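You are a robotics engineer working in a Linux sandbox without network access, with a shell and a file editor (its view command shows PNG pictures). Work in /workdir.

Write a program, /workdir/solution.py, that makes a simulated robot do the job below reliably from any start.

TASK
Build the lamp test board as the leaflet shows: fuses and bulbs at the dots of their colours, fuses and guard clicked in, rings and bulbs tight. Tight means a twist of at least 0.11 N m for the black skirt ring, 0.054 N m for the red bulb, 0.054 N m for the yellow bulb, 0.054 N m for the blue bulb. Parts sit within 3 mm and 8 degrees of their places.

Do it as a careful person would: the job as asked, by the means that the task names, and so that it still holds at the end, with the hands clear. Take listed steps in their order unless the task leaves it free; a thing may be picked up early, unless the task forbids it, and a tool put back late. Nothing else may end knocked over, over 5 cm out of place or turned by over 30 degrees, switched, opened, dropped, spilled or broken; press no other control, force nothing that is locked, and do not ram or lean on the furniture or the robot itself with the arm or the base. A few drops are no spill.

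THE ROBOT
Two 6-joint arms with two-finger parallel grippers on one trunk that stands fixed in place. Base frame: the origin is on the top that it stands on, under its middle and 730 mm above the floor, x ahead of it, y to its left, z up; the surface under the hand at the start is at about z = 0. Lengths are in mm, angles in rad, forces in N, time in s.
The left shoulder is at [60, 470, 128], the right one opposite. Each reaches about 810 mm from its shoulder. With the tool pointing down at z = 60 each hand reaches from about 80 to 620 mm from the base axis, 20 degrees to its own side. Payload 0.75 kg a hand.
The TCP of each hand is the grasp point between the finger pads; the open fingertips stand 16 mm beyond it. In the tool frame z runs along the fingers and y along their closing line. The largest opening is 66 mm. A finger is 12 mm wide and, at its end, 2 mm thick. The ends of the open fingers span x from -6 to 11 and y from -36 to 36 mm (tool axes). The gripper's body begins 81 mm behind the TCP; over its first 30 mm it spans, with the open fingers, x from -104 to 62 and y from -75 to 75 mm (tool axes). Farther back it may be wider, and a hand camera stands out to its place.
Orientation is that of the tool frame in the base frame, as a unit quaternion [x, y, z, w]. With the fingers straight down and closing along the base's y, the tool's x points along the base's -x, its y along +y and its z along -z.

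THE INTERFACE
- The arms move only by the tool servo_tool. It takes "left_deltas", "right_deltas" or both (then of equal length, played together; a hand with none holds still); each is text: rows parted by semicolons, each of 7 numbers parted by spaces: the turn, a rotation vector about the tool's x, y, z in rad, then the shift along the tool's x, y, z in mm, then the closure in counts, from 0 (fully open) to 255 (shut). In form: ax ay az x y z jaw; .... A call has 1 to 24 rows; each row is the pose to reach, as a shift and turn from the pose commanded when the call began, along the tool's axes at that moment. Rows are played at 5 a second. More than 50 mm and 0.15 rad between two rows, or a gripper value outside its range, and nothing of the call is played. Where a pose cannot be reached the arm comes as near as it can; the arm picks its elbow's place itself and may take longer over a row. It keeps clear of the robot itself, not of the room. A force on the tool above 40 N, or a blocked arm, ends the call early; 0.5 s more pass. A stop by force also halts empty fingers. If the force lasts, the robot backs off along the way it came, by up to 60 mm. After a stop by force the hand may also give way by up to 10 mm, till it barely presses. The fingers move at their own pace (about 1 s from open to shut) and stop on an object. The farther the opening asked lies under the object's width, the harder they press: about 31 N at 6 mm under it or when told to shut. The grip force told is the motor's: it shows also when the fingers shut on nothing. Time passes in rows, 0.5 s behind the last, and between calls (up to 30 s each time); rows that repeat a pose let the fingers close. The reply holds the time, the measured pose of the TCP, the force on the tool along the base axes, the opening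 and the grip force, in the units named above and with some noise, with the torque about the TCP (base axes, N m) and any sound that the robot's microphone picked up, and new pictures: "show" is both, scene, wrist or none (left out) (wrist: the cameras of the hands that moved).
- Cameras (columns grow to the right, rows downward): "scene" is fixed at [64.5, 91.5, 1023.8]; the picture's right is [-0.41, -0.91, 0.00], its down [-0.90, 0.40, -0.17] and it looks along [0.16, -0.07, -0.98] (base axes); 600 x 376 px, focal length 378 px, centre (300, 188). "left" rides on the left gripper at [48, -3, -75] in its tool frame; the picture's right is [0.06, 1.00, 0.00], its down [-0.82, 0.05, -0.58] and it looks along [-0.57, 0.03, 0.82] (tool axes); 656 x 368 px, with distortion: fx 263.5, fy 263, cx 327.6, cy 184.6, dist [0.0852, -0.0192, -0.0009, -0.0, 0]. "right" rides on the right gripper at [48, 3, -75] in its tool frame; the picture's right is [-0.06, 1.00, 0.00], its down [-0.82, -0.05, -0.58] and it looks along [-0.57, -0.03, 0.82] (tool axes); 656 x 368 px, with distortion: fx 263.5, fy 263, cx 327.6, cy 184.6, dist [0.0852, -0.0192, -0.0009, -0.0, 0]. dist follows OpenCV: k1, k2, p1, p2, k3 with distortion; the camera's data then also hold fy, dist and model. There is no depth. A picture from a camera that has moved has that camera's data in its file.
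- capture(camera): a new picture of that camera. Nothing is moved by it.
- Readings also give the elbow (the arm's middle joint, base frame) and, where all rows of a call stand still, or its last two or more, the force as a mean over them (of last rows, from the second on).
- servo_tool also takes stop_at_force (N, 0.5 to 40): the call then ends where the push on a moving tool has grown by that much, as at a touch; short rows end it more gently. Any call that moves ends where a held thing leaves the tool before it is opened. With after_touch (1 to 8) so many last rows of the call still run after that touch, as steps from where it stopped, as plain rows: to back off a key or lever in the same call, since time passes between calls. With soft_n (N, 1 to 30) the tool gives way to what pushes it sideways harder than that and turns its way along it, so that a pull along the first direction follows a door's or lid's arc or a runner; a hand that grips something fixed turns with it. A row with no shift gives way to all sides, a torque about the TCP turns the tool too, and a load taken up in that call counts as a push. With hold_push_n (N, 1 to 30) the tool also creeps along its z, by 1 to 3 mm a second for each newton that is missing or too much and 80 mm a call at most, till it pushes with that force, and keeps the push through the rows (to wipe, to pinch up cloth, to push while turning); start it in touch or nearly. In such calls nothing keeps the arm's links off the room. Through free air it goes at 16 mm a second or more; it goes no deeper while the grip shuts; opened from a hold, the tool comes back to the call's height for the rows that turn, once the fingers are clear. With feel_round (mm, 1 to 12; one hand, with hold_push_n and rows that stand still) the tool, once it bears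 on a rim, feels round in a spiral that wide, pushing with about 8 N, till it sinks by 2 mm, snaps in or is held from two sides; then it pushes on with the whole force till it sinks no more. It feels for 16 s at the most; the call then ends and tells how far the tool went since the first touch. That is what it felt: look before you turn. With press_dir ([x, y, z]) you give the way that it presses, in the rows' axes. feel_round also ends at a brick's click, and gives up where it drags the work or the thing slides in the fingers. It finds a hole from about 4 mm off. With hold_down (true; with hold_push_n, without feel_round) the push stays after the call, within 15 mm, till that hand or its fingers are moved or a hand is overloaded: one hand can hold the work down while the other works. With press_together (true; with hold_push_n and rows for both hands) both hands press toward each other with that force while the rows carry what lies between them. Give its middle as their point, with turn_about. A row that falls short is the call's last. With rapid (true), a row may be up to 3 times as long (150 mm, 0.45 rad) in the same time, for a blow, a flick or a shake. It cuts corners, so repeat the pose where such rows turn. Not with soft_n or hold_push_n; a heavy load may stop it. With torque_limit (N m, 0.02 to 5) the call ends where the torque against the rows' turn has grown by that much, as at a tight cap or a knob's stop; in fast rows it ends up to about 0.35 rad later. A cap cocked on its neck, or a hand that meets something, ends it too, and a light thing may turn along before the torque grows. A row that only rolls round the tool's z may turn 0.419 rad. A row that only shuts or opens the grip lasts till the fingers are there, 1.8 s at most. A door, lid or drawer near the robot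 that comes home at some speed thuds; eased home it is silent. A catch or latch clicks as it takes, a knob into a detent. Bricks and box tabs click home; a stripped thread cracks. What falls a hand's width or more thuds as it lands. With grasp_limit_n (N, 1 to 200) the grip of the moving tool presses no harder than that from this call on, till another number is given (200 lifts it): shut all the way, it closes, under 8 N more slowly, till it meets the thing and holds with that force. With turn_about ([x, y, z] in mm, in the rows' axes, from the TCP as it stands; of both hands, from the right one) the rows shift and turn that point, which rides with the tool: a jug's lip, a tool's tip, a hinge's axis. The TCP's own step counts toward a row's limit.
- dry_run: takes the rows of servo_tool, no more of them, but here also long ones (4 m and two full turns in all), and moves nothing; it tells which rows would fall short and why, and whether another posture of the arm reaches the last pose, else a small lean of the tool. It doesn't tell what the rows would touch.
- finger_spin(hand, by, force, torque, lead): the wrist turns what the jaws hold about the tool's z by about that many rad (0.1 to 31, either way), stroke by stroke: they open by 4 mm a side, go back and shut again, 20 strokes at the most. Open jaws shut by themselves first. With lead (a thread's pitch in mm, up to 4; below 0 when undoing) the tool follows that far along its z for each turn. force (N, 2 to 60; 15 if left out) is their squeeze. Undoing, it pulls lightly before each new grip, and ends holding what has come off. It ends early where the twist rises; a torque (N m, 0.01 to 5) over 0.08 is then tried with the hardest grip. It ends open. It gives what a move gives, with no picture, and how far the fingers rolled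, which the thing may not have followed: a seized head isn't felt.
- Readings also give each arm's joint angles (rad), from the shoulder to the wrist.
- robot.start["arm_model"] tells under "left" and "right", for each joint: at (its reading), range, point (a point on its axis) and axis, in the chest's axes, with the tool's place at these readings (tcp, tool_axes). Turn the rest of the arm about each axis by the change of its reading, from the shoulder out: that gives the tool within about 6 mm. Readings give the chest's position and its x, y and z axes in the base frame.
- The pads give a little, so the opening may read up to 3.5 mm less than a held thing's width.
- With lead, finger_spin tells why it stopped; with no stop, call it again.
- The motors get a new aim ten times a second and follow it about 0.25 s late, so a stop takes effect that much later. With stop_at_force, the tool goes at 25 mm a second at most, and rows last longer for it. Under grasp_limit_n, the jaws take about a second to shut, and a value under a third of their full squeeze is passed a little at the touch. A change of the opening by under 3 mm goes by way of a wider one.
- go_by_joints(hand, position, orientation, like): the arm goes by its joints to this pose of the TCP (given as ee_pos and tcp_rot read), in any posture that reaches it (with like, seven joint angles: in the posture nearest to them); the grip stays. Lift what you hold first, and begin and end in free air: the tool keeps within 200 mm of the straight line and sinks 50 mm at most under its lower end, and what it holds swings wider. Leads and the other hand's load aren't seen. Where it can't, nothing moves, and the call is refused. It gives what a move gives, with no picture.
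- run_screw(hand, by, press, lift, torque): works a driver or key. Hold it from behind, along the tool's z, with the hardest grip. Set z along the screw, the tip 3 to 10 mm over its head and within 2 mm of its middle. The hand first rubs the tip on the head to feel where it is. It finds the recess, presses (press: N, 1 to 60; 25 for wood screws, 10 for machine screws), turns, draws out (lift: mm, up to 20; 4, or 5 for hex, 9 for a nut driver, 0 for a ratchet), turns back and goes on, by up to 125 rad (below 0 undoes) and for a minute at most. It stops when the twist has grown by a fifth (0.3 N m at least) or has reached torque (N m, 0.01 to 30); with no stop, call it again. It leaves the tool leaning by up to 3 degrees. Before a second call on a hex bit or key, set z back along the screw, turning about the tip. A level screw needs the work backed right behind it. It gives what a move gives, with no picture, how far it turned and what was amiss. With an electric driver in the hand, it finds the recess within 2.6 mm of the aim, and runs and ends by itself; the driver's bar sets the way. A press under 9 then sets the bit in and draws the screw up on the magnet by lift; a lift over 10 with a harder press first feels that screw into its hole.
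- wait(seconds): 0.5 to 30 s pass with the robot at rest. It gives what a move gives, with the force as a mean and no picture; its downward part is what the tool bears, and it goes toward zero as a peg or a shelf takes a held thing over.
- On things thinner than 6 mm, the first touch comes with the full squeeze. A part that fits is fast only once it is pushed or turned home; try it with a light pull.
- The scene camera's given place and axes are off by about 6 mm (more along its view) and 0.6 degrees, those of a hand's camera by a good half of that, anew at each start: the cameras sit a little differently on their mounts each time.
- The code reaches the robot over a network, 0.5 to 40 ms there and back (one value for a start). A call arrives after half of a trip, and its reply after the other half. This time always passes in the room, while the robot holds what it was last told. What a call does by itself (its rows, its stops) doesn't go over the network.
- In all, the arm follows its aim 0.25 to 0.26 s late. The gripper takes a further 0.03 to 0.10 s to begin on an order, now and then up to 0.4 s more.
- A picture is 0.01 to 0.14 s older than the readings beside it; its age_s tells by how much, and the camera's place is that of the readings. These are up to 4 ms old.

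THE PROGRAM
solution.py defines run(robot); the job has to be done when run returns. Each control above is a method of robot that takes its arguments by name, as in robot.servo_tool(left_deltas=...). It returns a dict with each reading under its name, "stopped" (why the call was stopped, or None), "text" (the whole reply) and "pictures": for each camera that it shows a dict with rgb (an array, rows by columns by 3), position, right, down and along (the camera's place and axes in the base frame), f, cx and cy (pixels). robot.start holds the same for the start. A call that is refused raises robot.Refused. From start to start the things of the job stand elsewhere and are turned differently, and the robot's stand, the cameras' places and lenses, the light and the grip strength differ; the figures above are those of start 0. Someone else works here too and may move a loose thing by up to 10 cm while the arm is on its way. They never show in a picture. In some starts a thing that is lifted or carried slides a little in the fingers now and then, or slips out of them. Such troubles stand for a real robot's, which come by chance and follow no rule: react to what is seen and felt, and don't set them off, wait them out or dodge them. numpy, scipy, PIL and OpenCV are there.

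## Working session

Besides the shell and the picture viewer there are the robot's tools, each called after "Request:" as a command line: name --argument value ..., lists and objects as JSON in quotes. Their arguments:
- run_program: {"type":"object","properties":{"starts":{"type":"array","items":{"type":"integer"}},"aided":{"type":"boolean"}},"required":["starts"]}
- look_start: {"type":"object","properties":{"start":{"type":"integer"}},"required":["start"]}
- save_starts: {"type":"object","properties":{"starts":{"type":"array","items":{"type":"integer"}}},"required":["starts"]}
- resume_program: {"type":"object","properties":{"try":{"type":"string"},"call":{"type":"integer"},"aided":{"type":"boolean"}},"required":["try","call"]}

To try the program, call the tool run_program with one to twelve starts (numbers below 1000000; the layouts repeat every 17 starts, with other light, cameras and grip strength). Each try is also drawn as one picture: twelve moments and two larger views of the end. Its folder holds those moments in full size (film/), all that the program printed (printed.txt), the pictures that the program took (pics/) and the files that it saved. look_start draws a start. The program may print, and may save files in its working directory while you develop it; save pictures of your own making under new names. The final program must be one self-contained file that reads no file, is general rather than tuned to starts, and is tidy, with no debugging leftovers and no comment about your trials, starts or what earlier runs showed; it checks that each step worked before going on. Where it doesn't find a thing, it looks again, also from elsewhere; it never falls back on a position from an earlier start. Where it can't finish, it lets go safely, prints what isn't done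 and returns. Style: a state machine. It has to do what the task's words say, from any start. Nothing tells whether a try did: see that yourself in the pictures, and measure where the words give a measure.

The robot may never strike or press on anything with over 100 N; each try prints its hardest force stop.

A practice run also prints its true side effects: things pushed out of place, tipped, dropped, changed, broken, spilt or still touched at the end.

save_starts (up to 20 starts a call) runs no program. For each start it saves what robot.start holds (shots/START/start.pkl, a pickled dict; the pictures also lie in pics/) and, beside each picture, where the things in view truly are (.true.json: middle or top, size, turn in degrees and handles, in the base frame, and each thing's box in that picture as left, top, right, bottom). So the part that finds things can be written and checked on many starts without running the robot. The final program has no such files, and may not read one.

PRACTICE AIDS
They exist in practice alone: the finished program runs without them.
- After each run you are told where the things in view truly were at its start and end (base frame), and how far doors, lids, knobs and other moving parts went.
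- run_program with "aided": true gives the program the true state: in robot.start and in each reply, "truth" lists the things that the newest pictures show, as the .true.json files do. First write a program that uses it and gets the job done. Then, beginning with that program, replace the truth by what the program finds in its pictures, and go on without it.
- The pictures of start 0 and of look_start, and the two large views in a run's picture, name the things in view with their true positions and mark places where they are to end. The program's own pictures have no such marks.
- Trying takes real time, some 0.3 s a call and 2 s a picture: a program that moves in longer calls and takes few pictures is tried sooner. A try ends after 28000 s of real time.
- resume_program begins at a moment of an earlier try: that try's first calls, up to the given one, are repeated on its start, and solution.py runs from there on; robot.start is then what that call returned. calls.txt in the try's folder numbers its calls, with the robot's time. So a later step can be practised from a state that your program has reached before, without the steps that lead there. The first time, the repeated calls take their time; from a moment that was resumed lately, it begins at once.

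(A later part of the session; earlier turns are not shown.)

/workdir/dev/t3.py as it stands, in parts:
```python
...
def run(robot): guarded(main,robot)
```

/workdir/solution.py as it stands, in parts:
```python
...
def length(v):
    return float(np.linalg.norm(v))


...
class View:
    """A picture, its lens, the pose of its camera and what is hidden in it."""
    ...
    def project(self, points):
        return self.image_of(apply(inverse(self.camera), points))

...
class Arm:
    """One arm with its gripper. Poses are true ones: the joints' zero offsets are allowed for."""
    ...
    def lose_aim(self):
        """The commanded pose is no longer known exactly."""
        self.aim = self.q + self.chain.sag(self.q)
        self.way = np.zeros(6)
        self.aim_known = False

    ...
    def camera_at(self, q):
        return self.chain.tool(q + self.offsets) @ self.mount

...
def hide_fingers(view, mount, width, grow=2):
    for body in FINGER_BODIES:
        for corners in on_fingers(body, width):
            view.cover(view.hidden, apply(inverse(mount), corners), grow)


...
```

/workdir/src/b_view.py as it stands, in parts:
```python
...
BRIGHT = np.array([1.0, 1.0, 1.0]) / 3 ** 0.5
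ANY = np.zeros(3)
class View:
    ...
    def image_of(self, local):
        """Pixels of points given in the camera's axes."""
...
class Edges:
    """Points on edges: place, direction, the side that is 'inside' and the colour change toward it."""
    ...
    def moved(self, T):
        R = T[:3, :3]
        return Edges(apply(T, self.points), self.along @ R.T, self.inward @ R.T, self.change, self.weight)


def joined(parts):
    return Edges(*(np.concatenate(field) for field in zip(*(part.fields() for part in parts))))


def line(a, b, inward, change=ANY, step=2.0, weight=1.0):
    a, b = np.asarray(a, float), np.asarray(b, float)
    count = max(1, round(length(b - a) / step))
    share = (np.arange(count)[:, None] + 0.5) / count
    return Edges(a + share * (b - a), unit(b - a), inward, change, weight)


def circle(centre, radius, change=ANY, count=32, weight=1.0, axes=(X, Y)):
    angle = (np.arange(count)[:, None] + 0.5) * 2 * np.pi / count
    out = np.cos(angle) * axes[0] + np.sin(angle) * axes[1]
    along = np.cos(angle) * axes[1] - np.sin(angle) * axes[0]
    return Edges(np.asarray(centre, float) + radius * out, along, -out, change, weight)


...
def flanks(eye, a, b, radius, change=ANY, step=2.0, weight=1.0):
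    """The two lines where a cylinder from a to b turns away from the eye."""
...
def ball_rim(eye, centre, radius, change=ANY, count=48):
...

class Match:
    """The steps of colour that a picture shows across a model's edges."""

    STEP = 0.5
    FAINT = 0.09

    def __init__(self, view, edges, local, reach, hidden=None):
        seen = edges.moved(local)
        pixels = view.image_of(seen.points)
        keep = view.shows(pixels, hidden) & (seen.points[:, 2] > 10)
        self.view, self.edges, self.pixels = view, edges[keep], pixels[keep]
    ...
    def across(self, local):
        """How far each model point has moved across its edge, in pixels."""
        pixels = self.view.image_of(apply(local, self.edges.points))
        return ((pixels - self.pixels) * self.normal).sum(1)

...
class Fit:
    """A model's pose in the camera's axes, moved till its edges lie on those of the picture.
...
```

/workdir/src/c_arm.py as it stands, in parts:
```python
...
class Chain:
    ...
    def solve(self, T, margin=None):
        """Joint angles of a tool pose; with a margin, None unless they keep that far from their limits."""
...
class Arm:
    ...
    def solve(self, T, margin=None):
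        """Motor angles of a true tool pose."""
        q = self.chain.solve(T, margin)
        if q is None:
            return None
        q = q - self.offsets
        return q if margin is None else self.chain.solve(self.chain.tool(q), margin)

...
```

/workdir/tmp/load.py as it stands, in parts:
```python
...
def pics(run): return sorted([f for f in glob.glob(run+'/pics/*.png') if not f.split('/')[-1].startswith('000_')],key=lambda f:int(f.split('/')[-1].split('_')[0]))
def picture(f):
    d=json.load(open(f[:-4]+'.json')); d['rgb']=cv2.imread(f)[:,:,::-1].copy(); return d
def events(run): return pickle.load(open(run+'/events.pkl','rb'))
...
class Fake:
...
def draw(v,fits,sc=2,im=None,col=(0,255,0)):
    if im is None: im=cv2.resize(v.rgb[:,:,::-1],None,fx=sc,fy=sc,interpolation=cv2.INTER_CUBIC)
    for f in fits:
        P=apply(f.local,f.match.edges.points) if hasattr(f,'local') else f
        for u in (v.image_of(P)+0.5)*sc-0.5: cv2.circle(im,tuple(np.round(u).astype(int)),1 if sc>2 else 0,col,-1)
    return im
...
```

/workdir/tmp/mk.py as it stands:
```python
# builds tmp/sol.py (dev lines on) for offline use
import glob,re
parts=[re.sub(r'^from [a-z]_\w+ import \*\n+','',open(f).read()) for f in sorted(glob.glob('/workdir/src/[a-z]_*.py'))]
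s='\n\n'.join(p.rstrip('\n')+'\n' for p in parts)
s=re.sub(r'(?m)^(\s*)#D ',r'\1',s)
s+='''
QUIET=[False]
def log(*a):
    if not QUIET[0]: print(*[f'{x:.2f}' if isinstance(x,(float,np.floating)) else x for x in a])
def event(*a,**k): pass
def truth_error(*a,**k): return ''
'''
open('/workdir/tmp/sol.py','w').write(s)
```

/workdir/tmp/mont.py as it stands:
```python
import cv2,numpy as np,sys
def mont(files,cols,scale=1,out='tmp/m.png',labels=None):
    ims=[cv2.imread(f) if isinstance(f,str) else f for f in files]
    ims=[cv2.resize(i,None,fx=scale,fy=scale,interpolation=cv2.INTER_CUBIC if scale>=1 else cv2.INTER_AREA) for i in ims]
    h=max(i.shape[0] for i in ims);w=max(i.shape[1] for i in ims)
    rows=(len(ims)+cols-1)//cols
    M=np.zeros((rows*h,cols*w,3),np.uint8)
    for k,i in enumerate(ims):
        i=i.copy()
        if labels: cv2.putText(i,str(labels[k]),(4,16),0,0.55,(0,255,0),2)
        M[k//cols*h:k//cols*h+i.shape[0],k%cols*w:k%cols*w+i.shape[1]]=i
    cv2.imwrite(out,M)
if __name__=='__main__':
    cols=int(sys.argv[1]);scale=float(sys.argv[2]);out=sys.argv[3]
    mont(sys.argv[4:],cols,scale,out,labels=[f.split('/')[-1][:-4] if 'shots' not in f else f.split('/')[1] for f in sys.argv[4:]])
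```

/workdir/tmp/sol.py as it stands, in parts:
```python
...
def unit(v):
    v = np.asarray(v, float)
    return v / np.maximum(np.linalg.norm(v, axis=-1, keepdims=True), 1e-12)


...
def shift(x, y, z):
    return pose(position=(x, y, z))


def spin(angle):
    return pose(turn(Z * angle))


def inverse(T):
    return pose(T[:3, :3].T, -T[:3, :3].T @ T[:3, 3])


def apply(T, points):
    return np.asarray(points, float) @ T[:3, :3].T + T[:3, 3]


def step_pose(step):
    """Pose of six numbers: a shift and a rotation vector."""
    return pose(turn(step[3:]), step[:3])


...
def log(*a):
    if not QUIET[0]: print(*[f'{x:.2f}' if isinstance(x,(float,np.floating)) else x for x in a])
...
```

```bash
cd /workdir && for s in 0 3 4 7 8 13; do echo == $s; grep -v "settle\|^ \|^$\|Traceback" runs/008_start$s/log.txt | cut -c1-230 | tail -n +2 | head -9; done; python3 - <<'E'
import re,glob,numpy as np
np.set_printoptions(precision=2,suppress=True,linewidth=200)
R={0:[],1:[],2:[]}
for f in glob.glob('runs/008_*/log.txt'):
    for l in open(f):
        m=re.search(r'settle (\d) (\d) [a-z ]+(.*)',l)
        if m: R[int(m[1])].append([int(m[2])]+[float(x) for x in re.findall(r'-?\d+\.\d*',m[3])])
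for k,r in R.items():
    r=np.array(r); print(k,len(r),np.bincount(r[:,0].astype(int)),'e0',np.percentile(np.hypot(r[:,1],r[:,2]),[50,90,100]),'z',np.percentile(r[:,3],[0,10,50,90,100]),'e1',np.percentile(np.hypot(r[:,4],r[:,5]),[50,90,100]),'e2',np.percentile(np.hypot(r[:,7],r[:,8]),[50,90,100]),'rot',np.percentile(abs(r[:,10:13]),[50,95],axis=0).ravel())
E
```

```text
== 0
[57 p26 110s] calibration 20 0.92 2.88 [237.75 -41.77  -1.45] [-38.5  -7.5   7.6  71.8  54.7  27.3   0.7  -2.1   2.5  -5.4  -1.2  -0.6] [ 13.    3.7   3.6   1.  -11.7   7.4  -1.    3.8  -3.6  -5.5   0.3  -2.7]
[57 p26 110s] [([242.0, -43.0, 17.0], -84.0)] [237.75 -41.77] -83.19 20
[71 p27 133s]   > servo_tool left hand out of reach, approached as far as the arm can: row 10 (row 10: the arm would meet the robot's body; short by 7.0 mm and 0.122 rad)
[72 p27 134s]   > servo_tool left hand out of reach, approached as far as the arm can: row 1 (row 1: the arm would meet the robot's body; short by 11.0 mm and 0.017 rad)
[73 p27 135s]   > servo_tool left hand out of reach, approached as far as the arm can: row 1 (row 1: the arm would meet the robot's body; short by 15.0 mm and 0.087 rad)
[74 p27 135s]   > servo_tool left hand out of reach, approached as far as the arm can: row 1 (row 1: the arm would meet the robot's body; short by 15.0 mm and 0.087 rad)
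[75 p27 136s]   > servo_tool left hand out of reach, approached as far as the arm can: row 1 (row 1: the arm would meet the robot's body; short by 15.0 mm and 0.087 rad)
[76 p27 137s]   > servo_tool left hand out of reach, approached as far as the arm can: row 1 (row 1: the arm would meet the robot's body; short by 15.0 mm and 0.087 rad)
[77 p27 138s]   > servo_tool left hand out of reach, approached as far as the arm can: row 1 (row 1: the arm would meet the robot's body; short by 16.0 mm and 0.087 rad)
== 3
[57 p26 111s] calibration 21 0.76 2.73 [289.93  90.01  -1.63] [-7.9 -0.7  6.2 15.   9.3 21.2  2.4 -1.1 -5.9 -9.8  4.1  2.4] [ -8.9 -12.   20.4  32.1 -13.8 -76.4  -1.3   1.2  -5.5  -0.5   1.5  -1.9]
[57 p26 111s] [([292.0, 89.0, 17.0], -93.0)] [289.93  90.01] -93.17 19
[76 p28 137s] tight way 7.28 5.28 [161.29 231.41  82.44]
[88 p29 151s] tight way 5.23 2.56 [157. 222.  81.]
[119 p33 194s]   > servo_tool left hand out of reach, approached as far as the arm can: row 7 (row 7: the arm would meet the robot's body; short by 4.0 mm and 0.07 rad)
[120 p33 195s]   > servo_tool left hand out of reach, approached as far as the arm can: row 1 (row 1: the arm would meet the robot's body; short by 10.0 mm and 0.052 rad)
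[121 p33 196s]   > servo_tool left hand out of reach, approached as far as the arm can: row 1 (row 1: the arm would meet the robot's body; short by 14.0 mm and 0.087 rad)
[122 p33 196s]   > servo_tool left hand out of reach, approached as far as the arm can: row 1 (row 1: the arm would meet the robot's body; short by 14.0 mm and 0.087 rad)
[123 p33 197s]   > servo_tool left hand out of reach, approached as far as the arm can: row 1 (row 1: the arm would meet the robot's body; short by 14.0 mm and 0.087 rad)
== 4
[57 p26 110s] calibration 21 0.75 2.53 [307.36  66.3   -1.58] [ -5.4  -2.2  14.9  45.9 -50.   23.   -2.7  -0.6  -6.7  -2.8  -2.3   0.6] [ -7.   -1.9   8.5 -11.6  11.   29.   -0.2   2.6   4.3  -4.7  -4.8   0.8]
[57 p26 110s] [([305.0, 70.0, 17.0], -90.0)] [307.36  66.3 ] -90.56 17
[106 p31 172s] tight way 7.86 5.86 [126.36  -6.87  74.18]
[358 p58 495s] tight way 7.01 5.01 [ 55.87 -93.56  75.91]
[491 p72 660s] real 543.60 cpu 6.96
== 7
[48 p21 94s] calibration 13 0.69 2.08 [ 97.58 225.96  -1.23] [ -5.7   1.8   9.8  32.2  12.4 -39.   -0.    0.1   9.    1.6   1.7  -2.7] [ 15.9  11.7 -10.6 -40.9  25.3  -9.7   2.4   2.4  -4.4  -8.1  -5.8  -1.6]
[48 p21 94s] [([103.0, 227.0, 17.0], -70.0)] [ 97.58 225.96] -70.42 17
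[421 p67 585s] real 491.96 cpu 5.41
== 8
[58 p26 109s] calibration 19 0.92 3.47 [ 256.35 -130.21   -1.58] [ 10.9   5.8   2.4 -30.4 -11.   -1.3   3.3  -0.9  -3.3   0.5   8.1   3.7] [ 17.7   9.3  -1.7 -45.4  -8.8  29.8  -0.5   1.    1.7  -2.4  -5.9   3.1]
[58 p26 109s] [([257.0, -131.0, 17.0], -90.0)] [ 256.35 -130.21] -90.59 16
[214 p47 321s] skip brass lamp shell [  80. -299.   25.]
[214 p47 321s] tight way -2.80 -4.80 [  90.76 -300.58   72.51]
[222 p48 335s] tight way -2.98 -9.30 [  73.6  -291.82   73.07]
[230 p49 345s] skip brass lamp shell [  80. -299.   25.]
[230 p49 345s] tight way -4.55 -6.55 [  75.33 -293.27   73.88]
[237 p50 356s] tight way -5.70 -11.61 [  91.46 -294.87   75.21]
[347 p64 494s] real 433.14 cpu 5.68
== 13
[58 p26 114s] calibration 21 0.82 2.96 [157.43  63.63  -1.68] [ 13.9   7.8   7.5 -40.4 -15.2  62.9   2.4   2.3  -1.8  -0.1  -2.9  -0.2] [-13.6   3.8  -2.6  40.6   3.9  42.4   1.   -1.3   5.5  -4.9   0.3  -1. ]
[58 p26 114s] [([157.0, 62.0, 17.0], -96.0)] [157.43  63.63] -96.18 16
[79 p28 141s] tight way -3.14 1.13 [  3.19 245.87  73.43]
[83 p29 147s] tight way -1.02 -1.46 [ -2. 247.  71.]
[91 p30 156s] tight way 1.37 -3.44 [  1.73 240.62  72.88]
[106 p32 175s] tight way -1.51 20.00 [210.23 315.59  93.1 ]
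[313 p56 441s] tight way -9.43 -11.43 [ 127.91 -263.5    74.43]
[325 p57 455s] tight way -13.96 -15.15 [ 133. -265.   72.]
[337 p58 468s] tight way -9.71 -14.35 [ 129.73 -258.37   73.88]
0 58 [10  2  7  5  6  2  4  8 14] e0 [ 0.84  1.32 73.82] z [-55.16  -1.28   0.56   1.78   2.9 ] e1 [  0.29   0.95 285.5 ] e2 [  0.34   0.89 285.32] rot [0.15 0.24 0.21 0.6  0.68 0.61]
1 64 [10  5  3  6  2  5  4  6 23] e0 [  0.78   1.41 166.06] z [-379.34   -1.2     0.38    1.12    2.48] e1 [  0.31   0.8  111.34] e2 [  0.31   0.98 111.35] rot [0.15 0.16 0.16 0.51 0.53 0.69]
2 60 [ 6 12  6  8  9  5  1  3 10] e0 [ 0.8   1.54 20.84] z [-25.97  -1.3   -0.1    1.75   2.34] e1 [ 0.24  0.47 19.67] e2 [ 0.28  0.6  19.54] rot [0.14 0.22 0.29 0.45 0.6  0.98]
```

View /workdir/runs/008_start0/film.png

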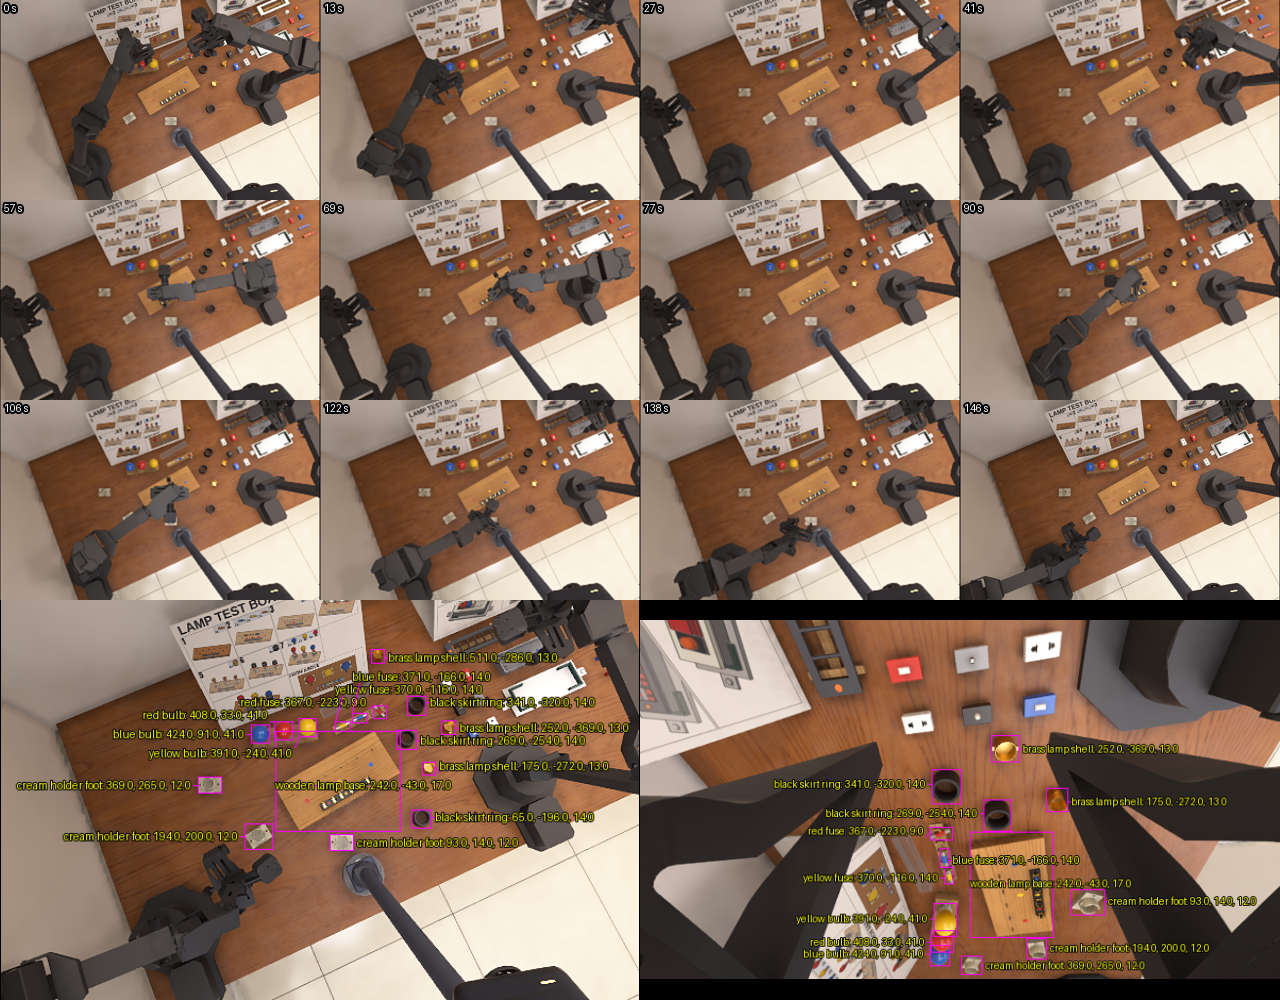

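```bash
cd /workdir
cat >> tmp/load.py <<'E'
def views(run,test=lambda e:True):
    P=pics(run);E=events(run); cal=[e for e in E if e['kind']=='calibrated']; rb=Fake(run,E); arms={n:Arm(rb,n) for n in('left','right')}
    for a,o,m in zip(arms.values(),cal[0]['offsets'],cal[0]['mounts']): a.offsets,a.mount=o,m
    for e in E:
        if e['kind']=='view' and test(e):
            v=View(picture(P[e['pic']-1]),e['q']); a=arms[e['arm']]; v.camera=a.camera_at(v.q); hide_fingers(v,a.mount,e['width']); v.e=e; v.arm=a; v.run=run; v.board=cal[0]['board']; yield v
def crop(v,p,r,size=300,im=None,sc=1,flip=True):
    c=v.project(np.array(p,float)); h=r*263/length(p-v.camera[:3,3]); k=size/(2*h)
    M=np.array([[k/sc,0,size/2-k*(c[0]+.5-.5/sc)],[0,k/sc,size/2-k*(c[1]+.5-.5/sc)]]); o=cv2.warpAffine(v.rgb[:,:,::-1] if im is None else im,M,(size,size),flags=cv2.INTER_CUBIC)
    return o[::-1,::-1].copy() if flip else o
E
rm -f tmp/a.png; cat > tmp/cu.py <<'E'
from load import *
ims=[]
for kind,r in (('foot',42),('shell',28),('ring',34)):
    V=[v for s in (4,) for v in views(f'runs/008_start{s}',lambda e:kind in e.get('target',{}).get('name',''))]
    V=V[1:6]
    ims+=[crop(v,v.e['target']['centre'],r,380) for v in V]
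mont(ims,5,1,'tmp/a.png')
E
python3 tmp/cu.py
```

```text
(no output)
```

View /workdir/tmp/a.png

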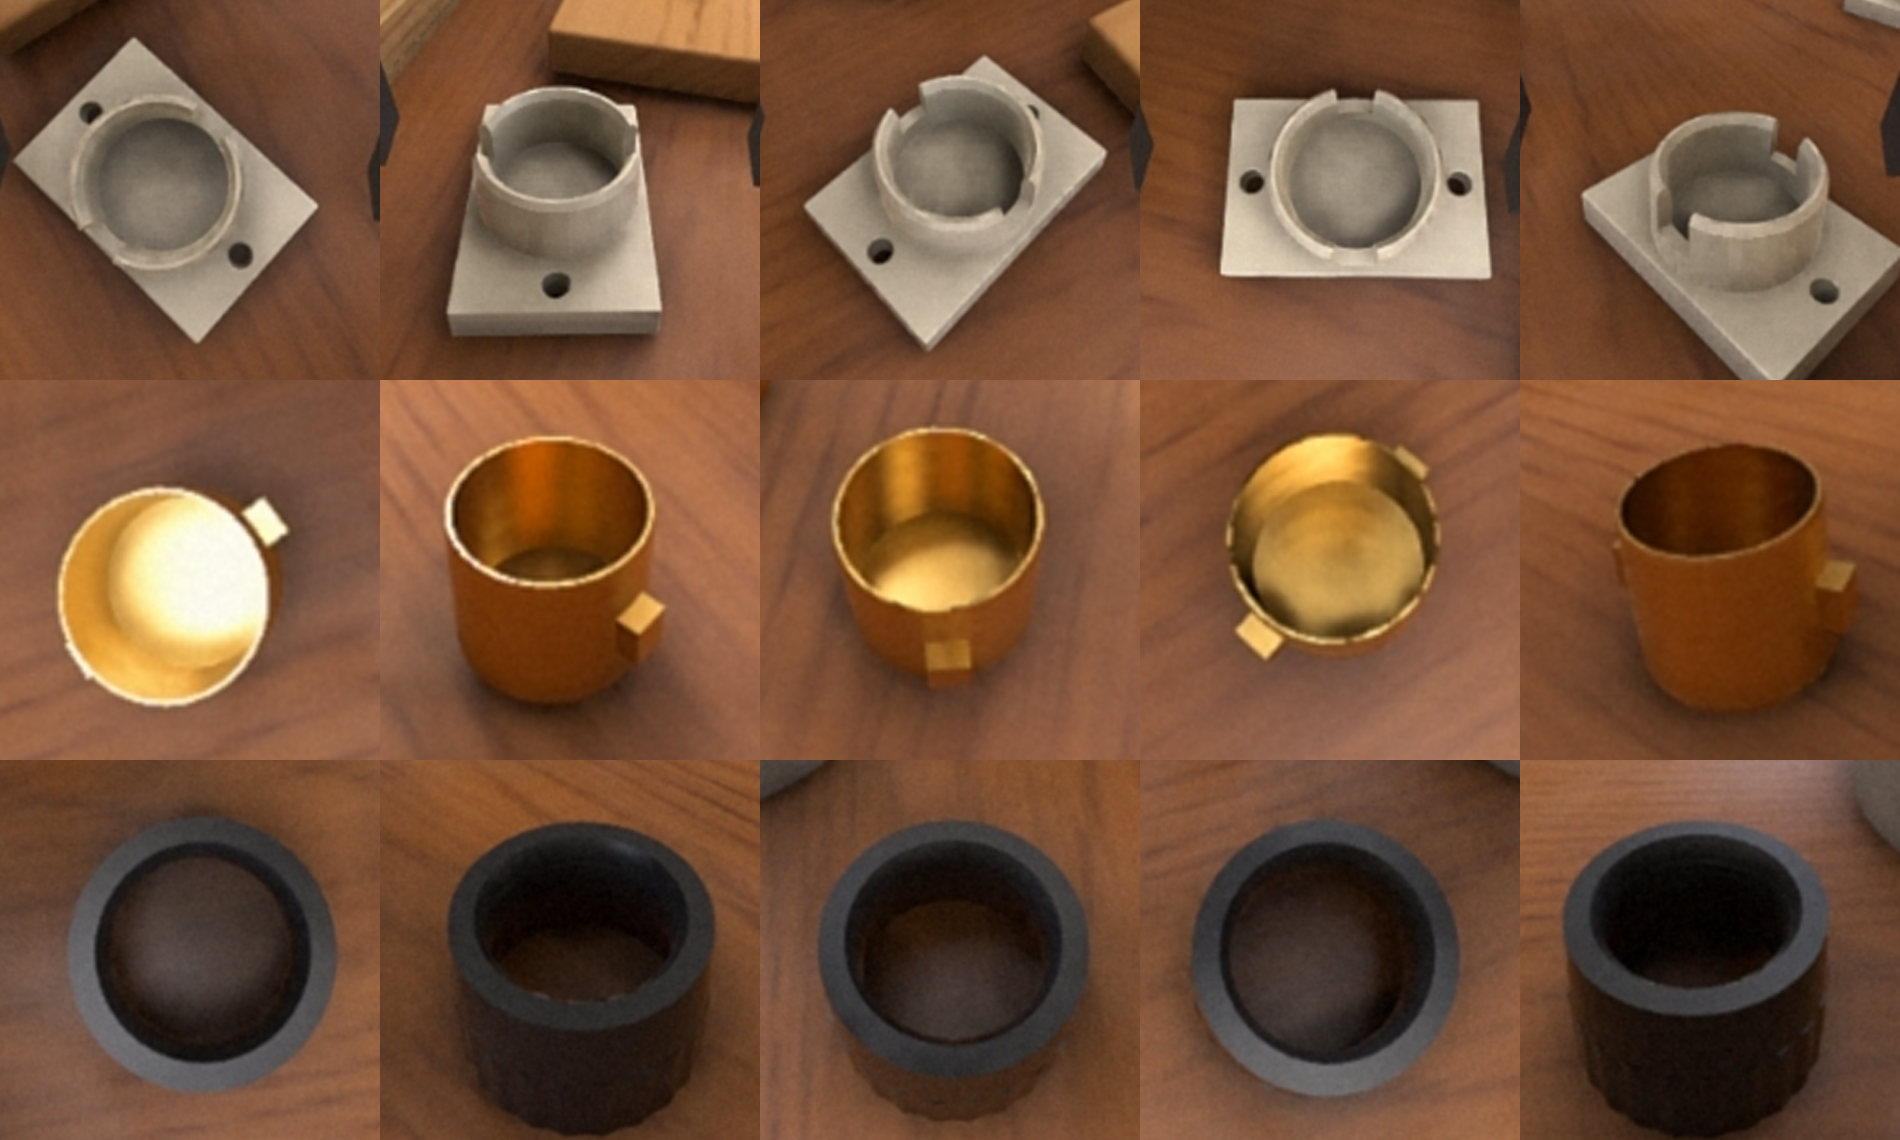

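```bash
cd /workdir && rm -f tmp/a.png; cat > tmp/cu.py <<'E'
from load import *
ims=[]
def get(kind,ss): return [v for s in ss for v in views(f'runs/008_start{s}',lambda e:e.get('target',{}).get('name','').endswith(kind))]
V=get('bulb',(7,)); V=[V[i] for i in (1,2,4,5)]+get('blue bulb',(13,))[:1]
ims+=[crop(v,v.e['target']['centre'],55,340) for v in V]
V=get('fuse',(4,))[1:6]; ims+=[crop(v,v.e['target']['centre'],30,340) for v in V]
V=get('guard',(4,7,8,13)); print(len(V),[v.run[-2:] for v in V]); ims+=[crop(v,v.e['target']['centre'],85,340) for v in V[1:6]]
mont(ims,5,1,'tmp/a.png')
print({(t['name'],tuple(t['size'])) for s in (0,3,4,7,8,13) for e in events(f'runs/008_start{s}') for t in e.get('truth') or []})
E
python3 tmp/cu.py
```

```text
12 ['t4', 't4', 't4', 't4', 't4', 't4', 't7', 't7', 't7', 't7', 't7', 't7']
{('wooden lamp base', (300.0, 130.0, 34.0)), ('black skirt ring', (44.0, 44.0, 27.0)), ('fuse rest', (150.0, 24.0, 13.0)), ('red bulb', (45.0, 45.0, 73.0)), ('grey back box', (174.0, 56.0, 26.0)), ('blue bulb', (45.0, 45.0, 73.0)), ('brass lamp shell', (29.0, 35.0, 25.0)), ('cream holder foot', (58.0, 40.0, 24.0)), ('blue fuse', (38.0, 10.0, 10.0)), ('bulb stand', (170.0, 48.0, 20.0)), ('yellow fuse', (38.0, 10.0, 10.0)), ('clear fuse guard', (154.0, 26.0, 22.0)), ('yellow bulb', (45.0, 45.0, 73.0)), ('red fuse', (38.0, 10.0, 10.0)), ('grey dimmer module', (22.0, 36.0, 28.0))}
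```

View /workdir/tmp/a.png

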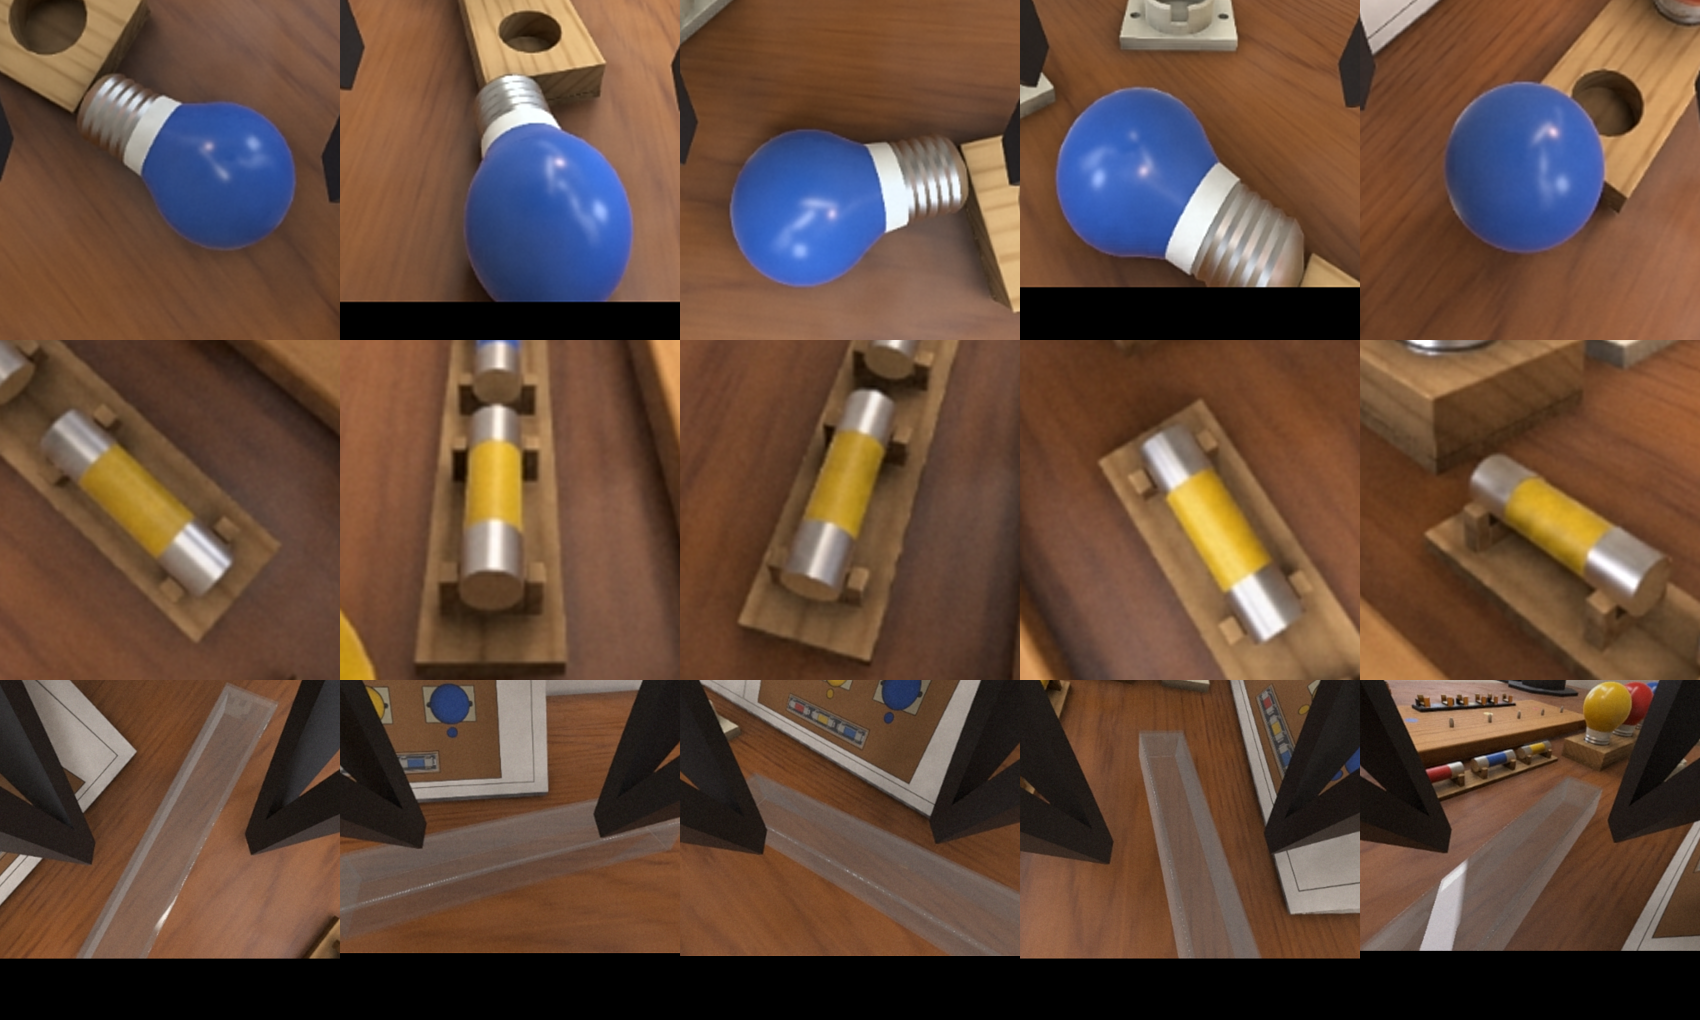

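```bash
cd /workdir && python3 - <<'E'
s=open('src/b_view.py').read()
s=s.replace('''

class Match:''','''

def facing(edges, eye, slack=0.0):
    """Which points of a circle lie on the side of their cylinder that is turned to the eye."""
    return (unit(eye - edges.points) * edges.inward).sum(1) < -slack


def box_rim(eye, low, high, change=ANY, step=2.0, creases=0.0):
    """The outline of a box as the eye sees it; with a weight for them, also the edges between its visible faces."""
    corners, edges = np.array([low, high], float), [line(0 * X, X, Y)[:0]]
    shown = np.array([eye < corners[0], eye > corners[1]])
    for axis, i, j in itertools.product(range(3), (0, 1), (0, 1)):
        u, v = (axis + 1) % 3, (axis + 2) % 3
        ends = corners.copy()
        ends[:, u], ends[:, v] = corners[i, u], corners[j, v]
        inward = unit(corners.mean(0) - ends.mean(0))
        if shown[i, u] != shown[j, v]:
            edges.append(line(*ends, inward, change, step))
        elif shown[i, u] and creases:
            edges.append(line(*ends, unit(np.cross(ends[1] - ends[0], eye - ends[0])), ANY, step, creases))
    edges = joined(edges)
    return edges[np.abs((unit(eye - edges.points) * edges.along).sum(1)) < 0.93]


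def beside(edges, eye, radius, bottom, top):
    """Those edge points that an upright cylinder round the origin does not hide."""
    points, sight = edges.points, eye - edges.points
    shares = np.clip((np.array([[bottom], [top]]) - points[:, 2]) / (sight[:, 2] + 1e-9), 0, 1)
    nearest = -(points * sight)[:, :2].sum(1) / ((sight[:, :2] ** 2).sum(1) + 1e-9)
    passing = points + sight * np.clip(nearest, shares.min(0), shares.max(0))[:, None]
    return edges[(np.hypot(passing[:, 0], passing[:, 1]) > radius) | (shares.max(0) == 0)]


class Match:''',1)
open('src/b_view.py','w').write(s)
E
cat > tmp/dims.py <<'E'
from load import *
PAINT={"red":unit([1,-.8,-.3]),"yellow":unit([.4,.6,-1]),"blue":unit([-1,0,1])}
def foot(eye,d,c):
    pale=unit([0,.5,1])
    plate=joined([box_rim(eye,(-d['hx'],-d['hy'],d['z0']),(d['hx'],d['hy'],d['t']),pale)]+[circle((s*d['px'],0,d['t']),d['pr'],-BRIGHT,14) for s in(-1,1)])
    rim=circle(Z*d['top'],d['ro'],ANY,48); rim=rim[np.abs(rim.points[:,0])>6.5]
    inn=circle(Z*d['zi'],d['ri'],-BRIGHT,48); inn=inn[(np.abs(inn.points[:,0])>6.5)&facing(inn,eye)]
    return joined([beside(plate,eye,19,0,24),rim,inn])
def shell(eye,d,c):
    bot=circle(Z*d['z0'],d['rb'],ANY,40)
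    lugs=joined([box_rim(eye,(-d['lx'],y0,d['l0']),(d['lx'],y1,d['l1']),ANY,1.0,1.0) for y0,y1 in((14,d['ly']),(-d['ly'],-14))])
    return joined([circle(Z*d['top'],d['ro'],ANY,48),circle(Z*d['top'],d['ri'],ANY,48),flanks(eye,Z*2,Z*24,d['r']),bot[facing(bot,eye,.1)],beside(lugs,eye,14.8,0,25)])
def ring(eye,d,c):
    bot=circle(Z*d['z0'],d['rb'],-BRIGHT,48); top=circle(Z*d['top'],d['ro'],-unit([1,.3,0]),64); near=circle(Z*d['top'],d['rn'],ANY,64)
    return joined([top[~facing(top,eye)],near[facing(near,eye)],circle(Z*d['top'],d['ri'],ANY,48),flanks(eye,Z*2,Z*26,d['r'],-BRIGHT),bot[facing(bot,eye,.1)]])
def bulb(eye,d,c):
    e=ball_rim(eye,Z*d['zc'],d['r'],ANY,64); return e[e.points[:,2]>40]
def fuse(eye,d,c):
    E=[flanks(eye,-8*X,8*X,d['r'],PAINT[c],1.5)]
    for s in(-1,1):
        b=circle(s*d['b']*X,d['r'],PAINT[c],24,axes=(Y,Z)); b=b[facing(b,eye,.2)]; E.append(Edges(b.points,b.along,-s*X,b.change))
        E.append(flanks(eye,s*10*X,s*18*X,d['rc'],ANY,1.5))
        b=circle(s*d['e']*X,d['re'],ANY,24,axes=(Y,Z)); E.append(b if eye[0]*s>25 else b[facing(b,eye,.2)])
    return joined(E).moved(shift(0,0,d['z']))
def guard(eye,d,c): return box_rim(eye,(-d['hx'],-d['hy'],d['z0']),(d['hx'],d['hy'],d['t']),unit([-.5,0,.85]),2.0,.5)
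M={'foot':(foot,dict(hx=29,hy=20,z0=0,t=6,px=23.5,pr=3,top=23.5,ro=17.5,zi=23.5,ri=15.7)),'shell':(shell,dict(z0=0,rb=13.5,lx=3,l0=10,l1=16,ly=17.5,top=25,ro=14.6,ri=13.6,r=14.5)),
'ring':(ring,dict(z0=0,rb=21.5,top=27,ro=22,rn=22,ri=17.4,r=22)),'bulb':(bulb,dict(zc=50.5,r=22.5)),'fuse':(fuse,dict(r=4.9,b=9,rc=5.1,e=19,re=5,z=5)),'guard':(guard,dict(hx=77,hy=13,z0=0,t=22))}
ims=[]
for kind in sys.argv[1:]:
    fn,d=M[kind]; d={k:float(x) for k,x in d.items()}
    V=[v for s in (3,4,7,8,13) for v in views(f'runs/008_start{s}',lambda e:e.get('target',{}).get('name','').endswith(kind) and e['target']['tilt']==0)]
    for v in V:
        t=v.e['target']; v.c=t['name'].split()[0]; v.L=inverse(v.camera)@shift(*t['centre'][:2],t['foot_top_z'][0])@spin(np.radians(t['yaw'])); v.x=None
    sp=np.array([6,6,.6,.004,.004,.05])
    for it in range(5):
        H=np.eye(len(d))*1;g=np.zeros(len(d)); sup=[];zz=[]
        for v in V:
            pl=lambda x:v.L@step_pose(x)
            f=max((Fit(v,lambda eye:fn(eye,d,v.c),pl,sp,(14,8,4,2.5) if it==0 else (2.5,),start=s0) for s0 in ([v.x] if it else [np.r_[a,b,0,0,0,0] for a in(-4,4) for b in(-4,4)])),key=lambda f:f.support); v.x=f.values; v.f=f
            sup.append(f.support)
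            if f.support<.55: continue
            zz.append(f.values[2])
            eye=inverse(f.local)[:3,3]; m=f.match; E0=fn(eye,d,v.c); idx=[np.argmin(np.abs(E0.points-p).sum(1)) for p in m.edges.points]
            Ms=[fn(eye,{**d,k:d[k]+1e-5},v.c) for k in d]
            if any(len(x)!=len(E0) for x in Ms): continue
            a0=m.across(f.local); miss,w=m.nearest(a0,1.5 if it<2 else 0.8); w=w*2
            Jp=np.stack([(m.across(pl(v.x+e*1e-4))-a0)/1e-4 for e in np.eye(6)],1)
            Jg=np.stack([(((v.image_of(apply(f.local,x.points[idx]))-m.pixels)*m.normal).sum(1)-a0)/1e-5 for x in Ms],1)
            Ai=np.linalg.inv((Jp.T*w)@Jp+np.diag(sp**-2)); C=(Jg.T*w)@Jp
            H+=(Jg.T*w)@Jg-C@Ai@C.T; g+=Jg.T@(w*miss)-C@Ai@(Jp.T@(w*miss)-v.x/sp**2)
        for k,x in zip(d,np.linalg.solve(H,g)): d[k]+=x
    print(kind,{k:round(float(x),2) for k,x in d.items()},'\n  support',np.percentile(sup,[0,10,50,90]),'z',np.percentile(zz,[0,10,50,90,100]))
    for v in V[-7::3][:3]: ims.append(crop(v,v.e['target']['centre'],{'guard':85,'foot':42,'bulb':35,'ring':34}.get(kind,27),330,draw(v,[v.f],3),3))
mont(ims,6,1,'tmp/a.png')
E
rm -f tmp/a.png; python3 tmp/dims.py foot shell ring bulb fuse guard
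```

```text
foot {'hx': 28.87, 'hy': 19.83, 'z0': -0.18, 't': 7.43, 'px': 23.44, 'pr': 2.62, 'top': 23.51, 'ro': 17.15, 'zi': 23.3, 'ri': 15.74} 
  support [0.11 0.71 0.91 0.97] z [-1.53 -0.99 -0.02  1.1   1.23]
shell {'z0': 1.54, 'rb': 14.22, 'lx': 2.89, 'l0': 9.15, 'l1': 15.44, 'ly': 17.7, 'top': 25.34, 'ro': 14.1, 'ri': 13.22, 'r': 14.11} 
  support [0.   0.75 0.89 0.94] z [-1.01 -0.44  0.05  0.51  0.69]
ring {'z0': 2.49, 'rb': 21.76, 'top': 27.95, 'ro': 20.8, 'rn': 20.81, 'ri': 16.74, 'r': 21.36} 
  support [0.25 0.33 0.58 0.9 ] z [-1.08 -1.   -0.35  0.85  0.95]
bulb {'zc': 50.46, 'r': 22.26} 
  support [0.86 0.92 0.97 1.  ] z [-0.78 -0.47  0.01  0.41  0.51]
fuse {'r': 4.7, 'b': 9.32, 'rc': 5.0, 'e': 18.87, 're': 4.88, 'z': 5.23} 
  support [0.46 0.59 0.9  0.96] z [-0.93 -0.77 -0.23  0.76  1.04]
guard {'hx': 76.29, 'hy': 12.98, 'z0': -0.31, 't': 20.48} 
  support [0.8  0.89 0.95 0.99] z [-0.46 -0.14 -0.01  0.18  0.45]
```

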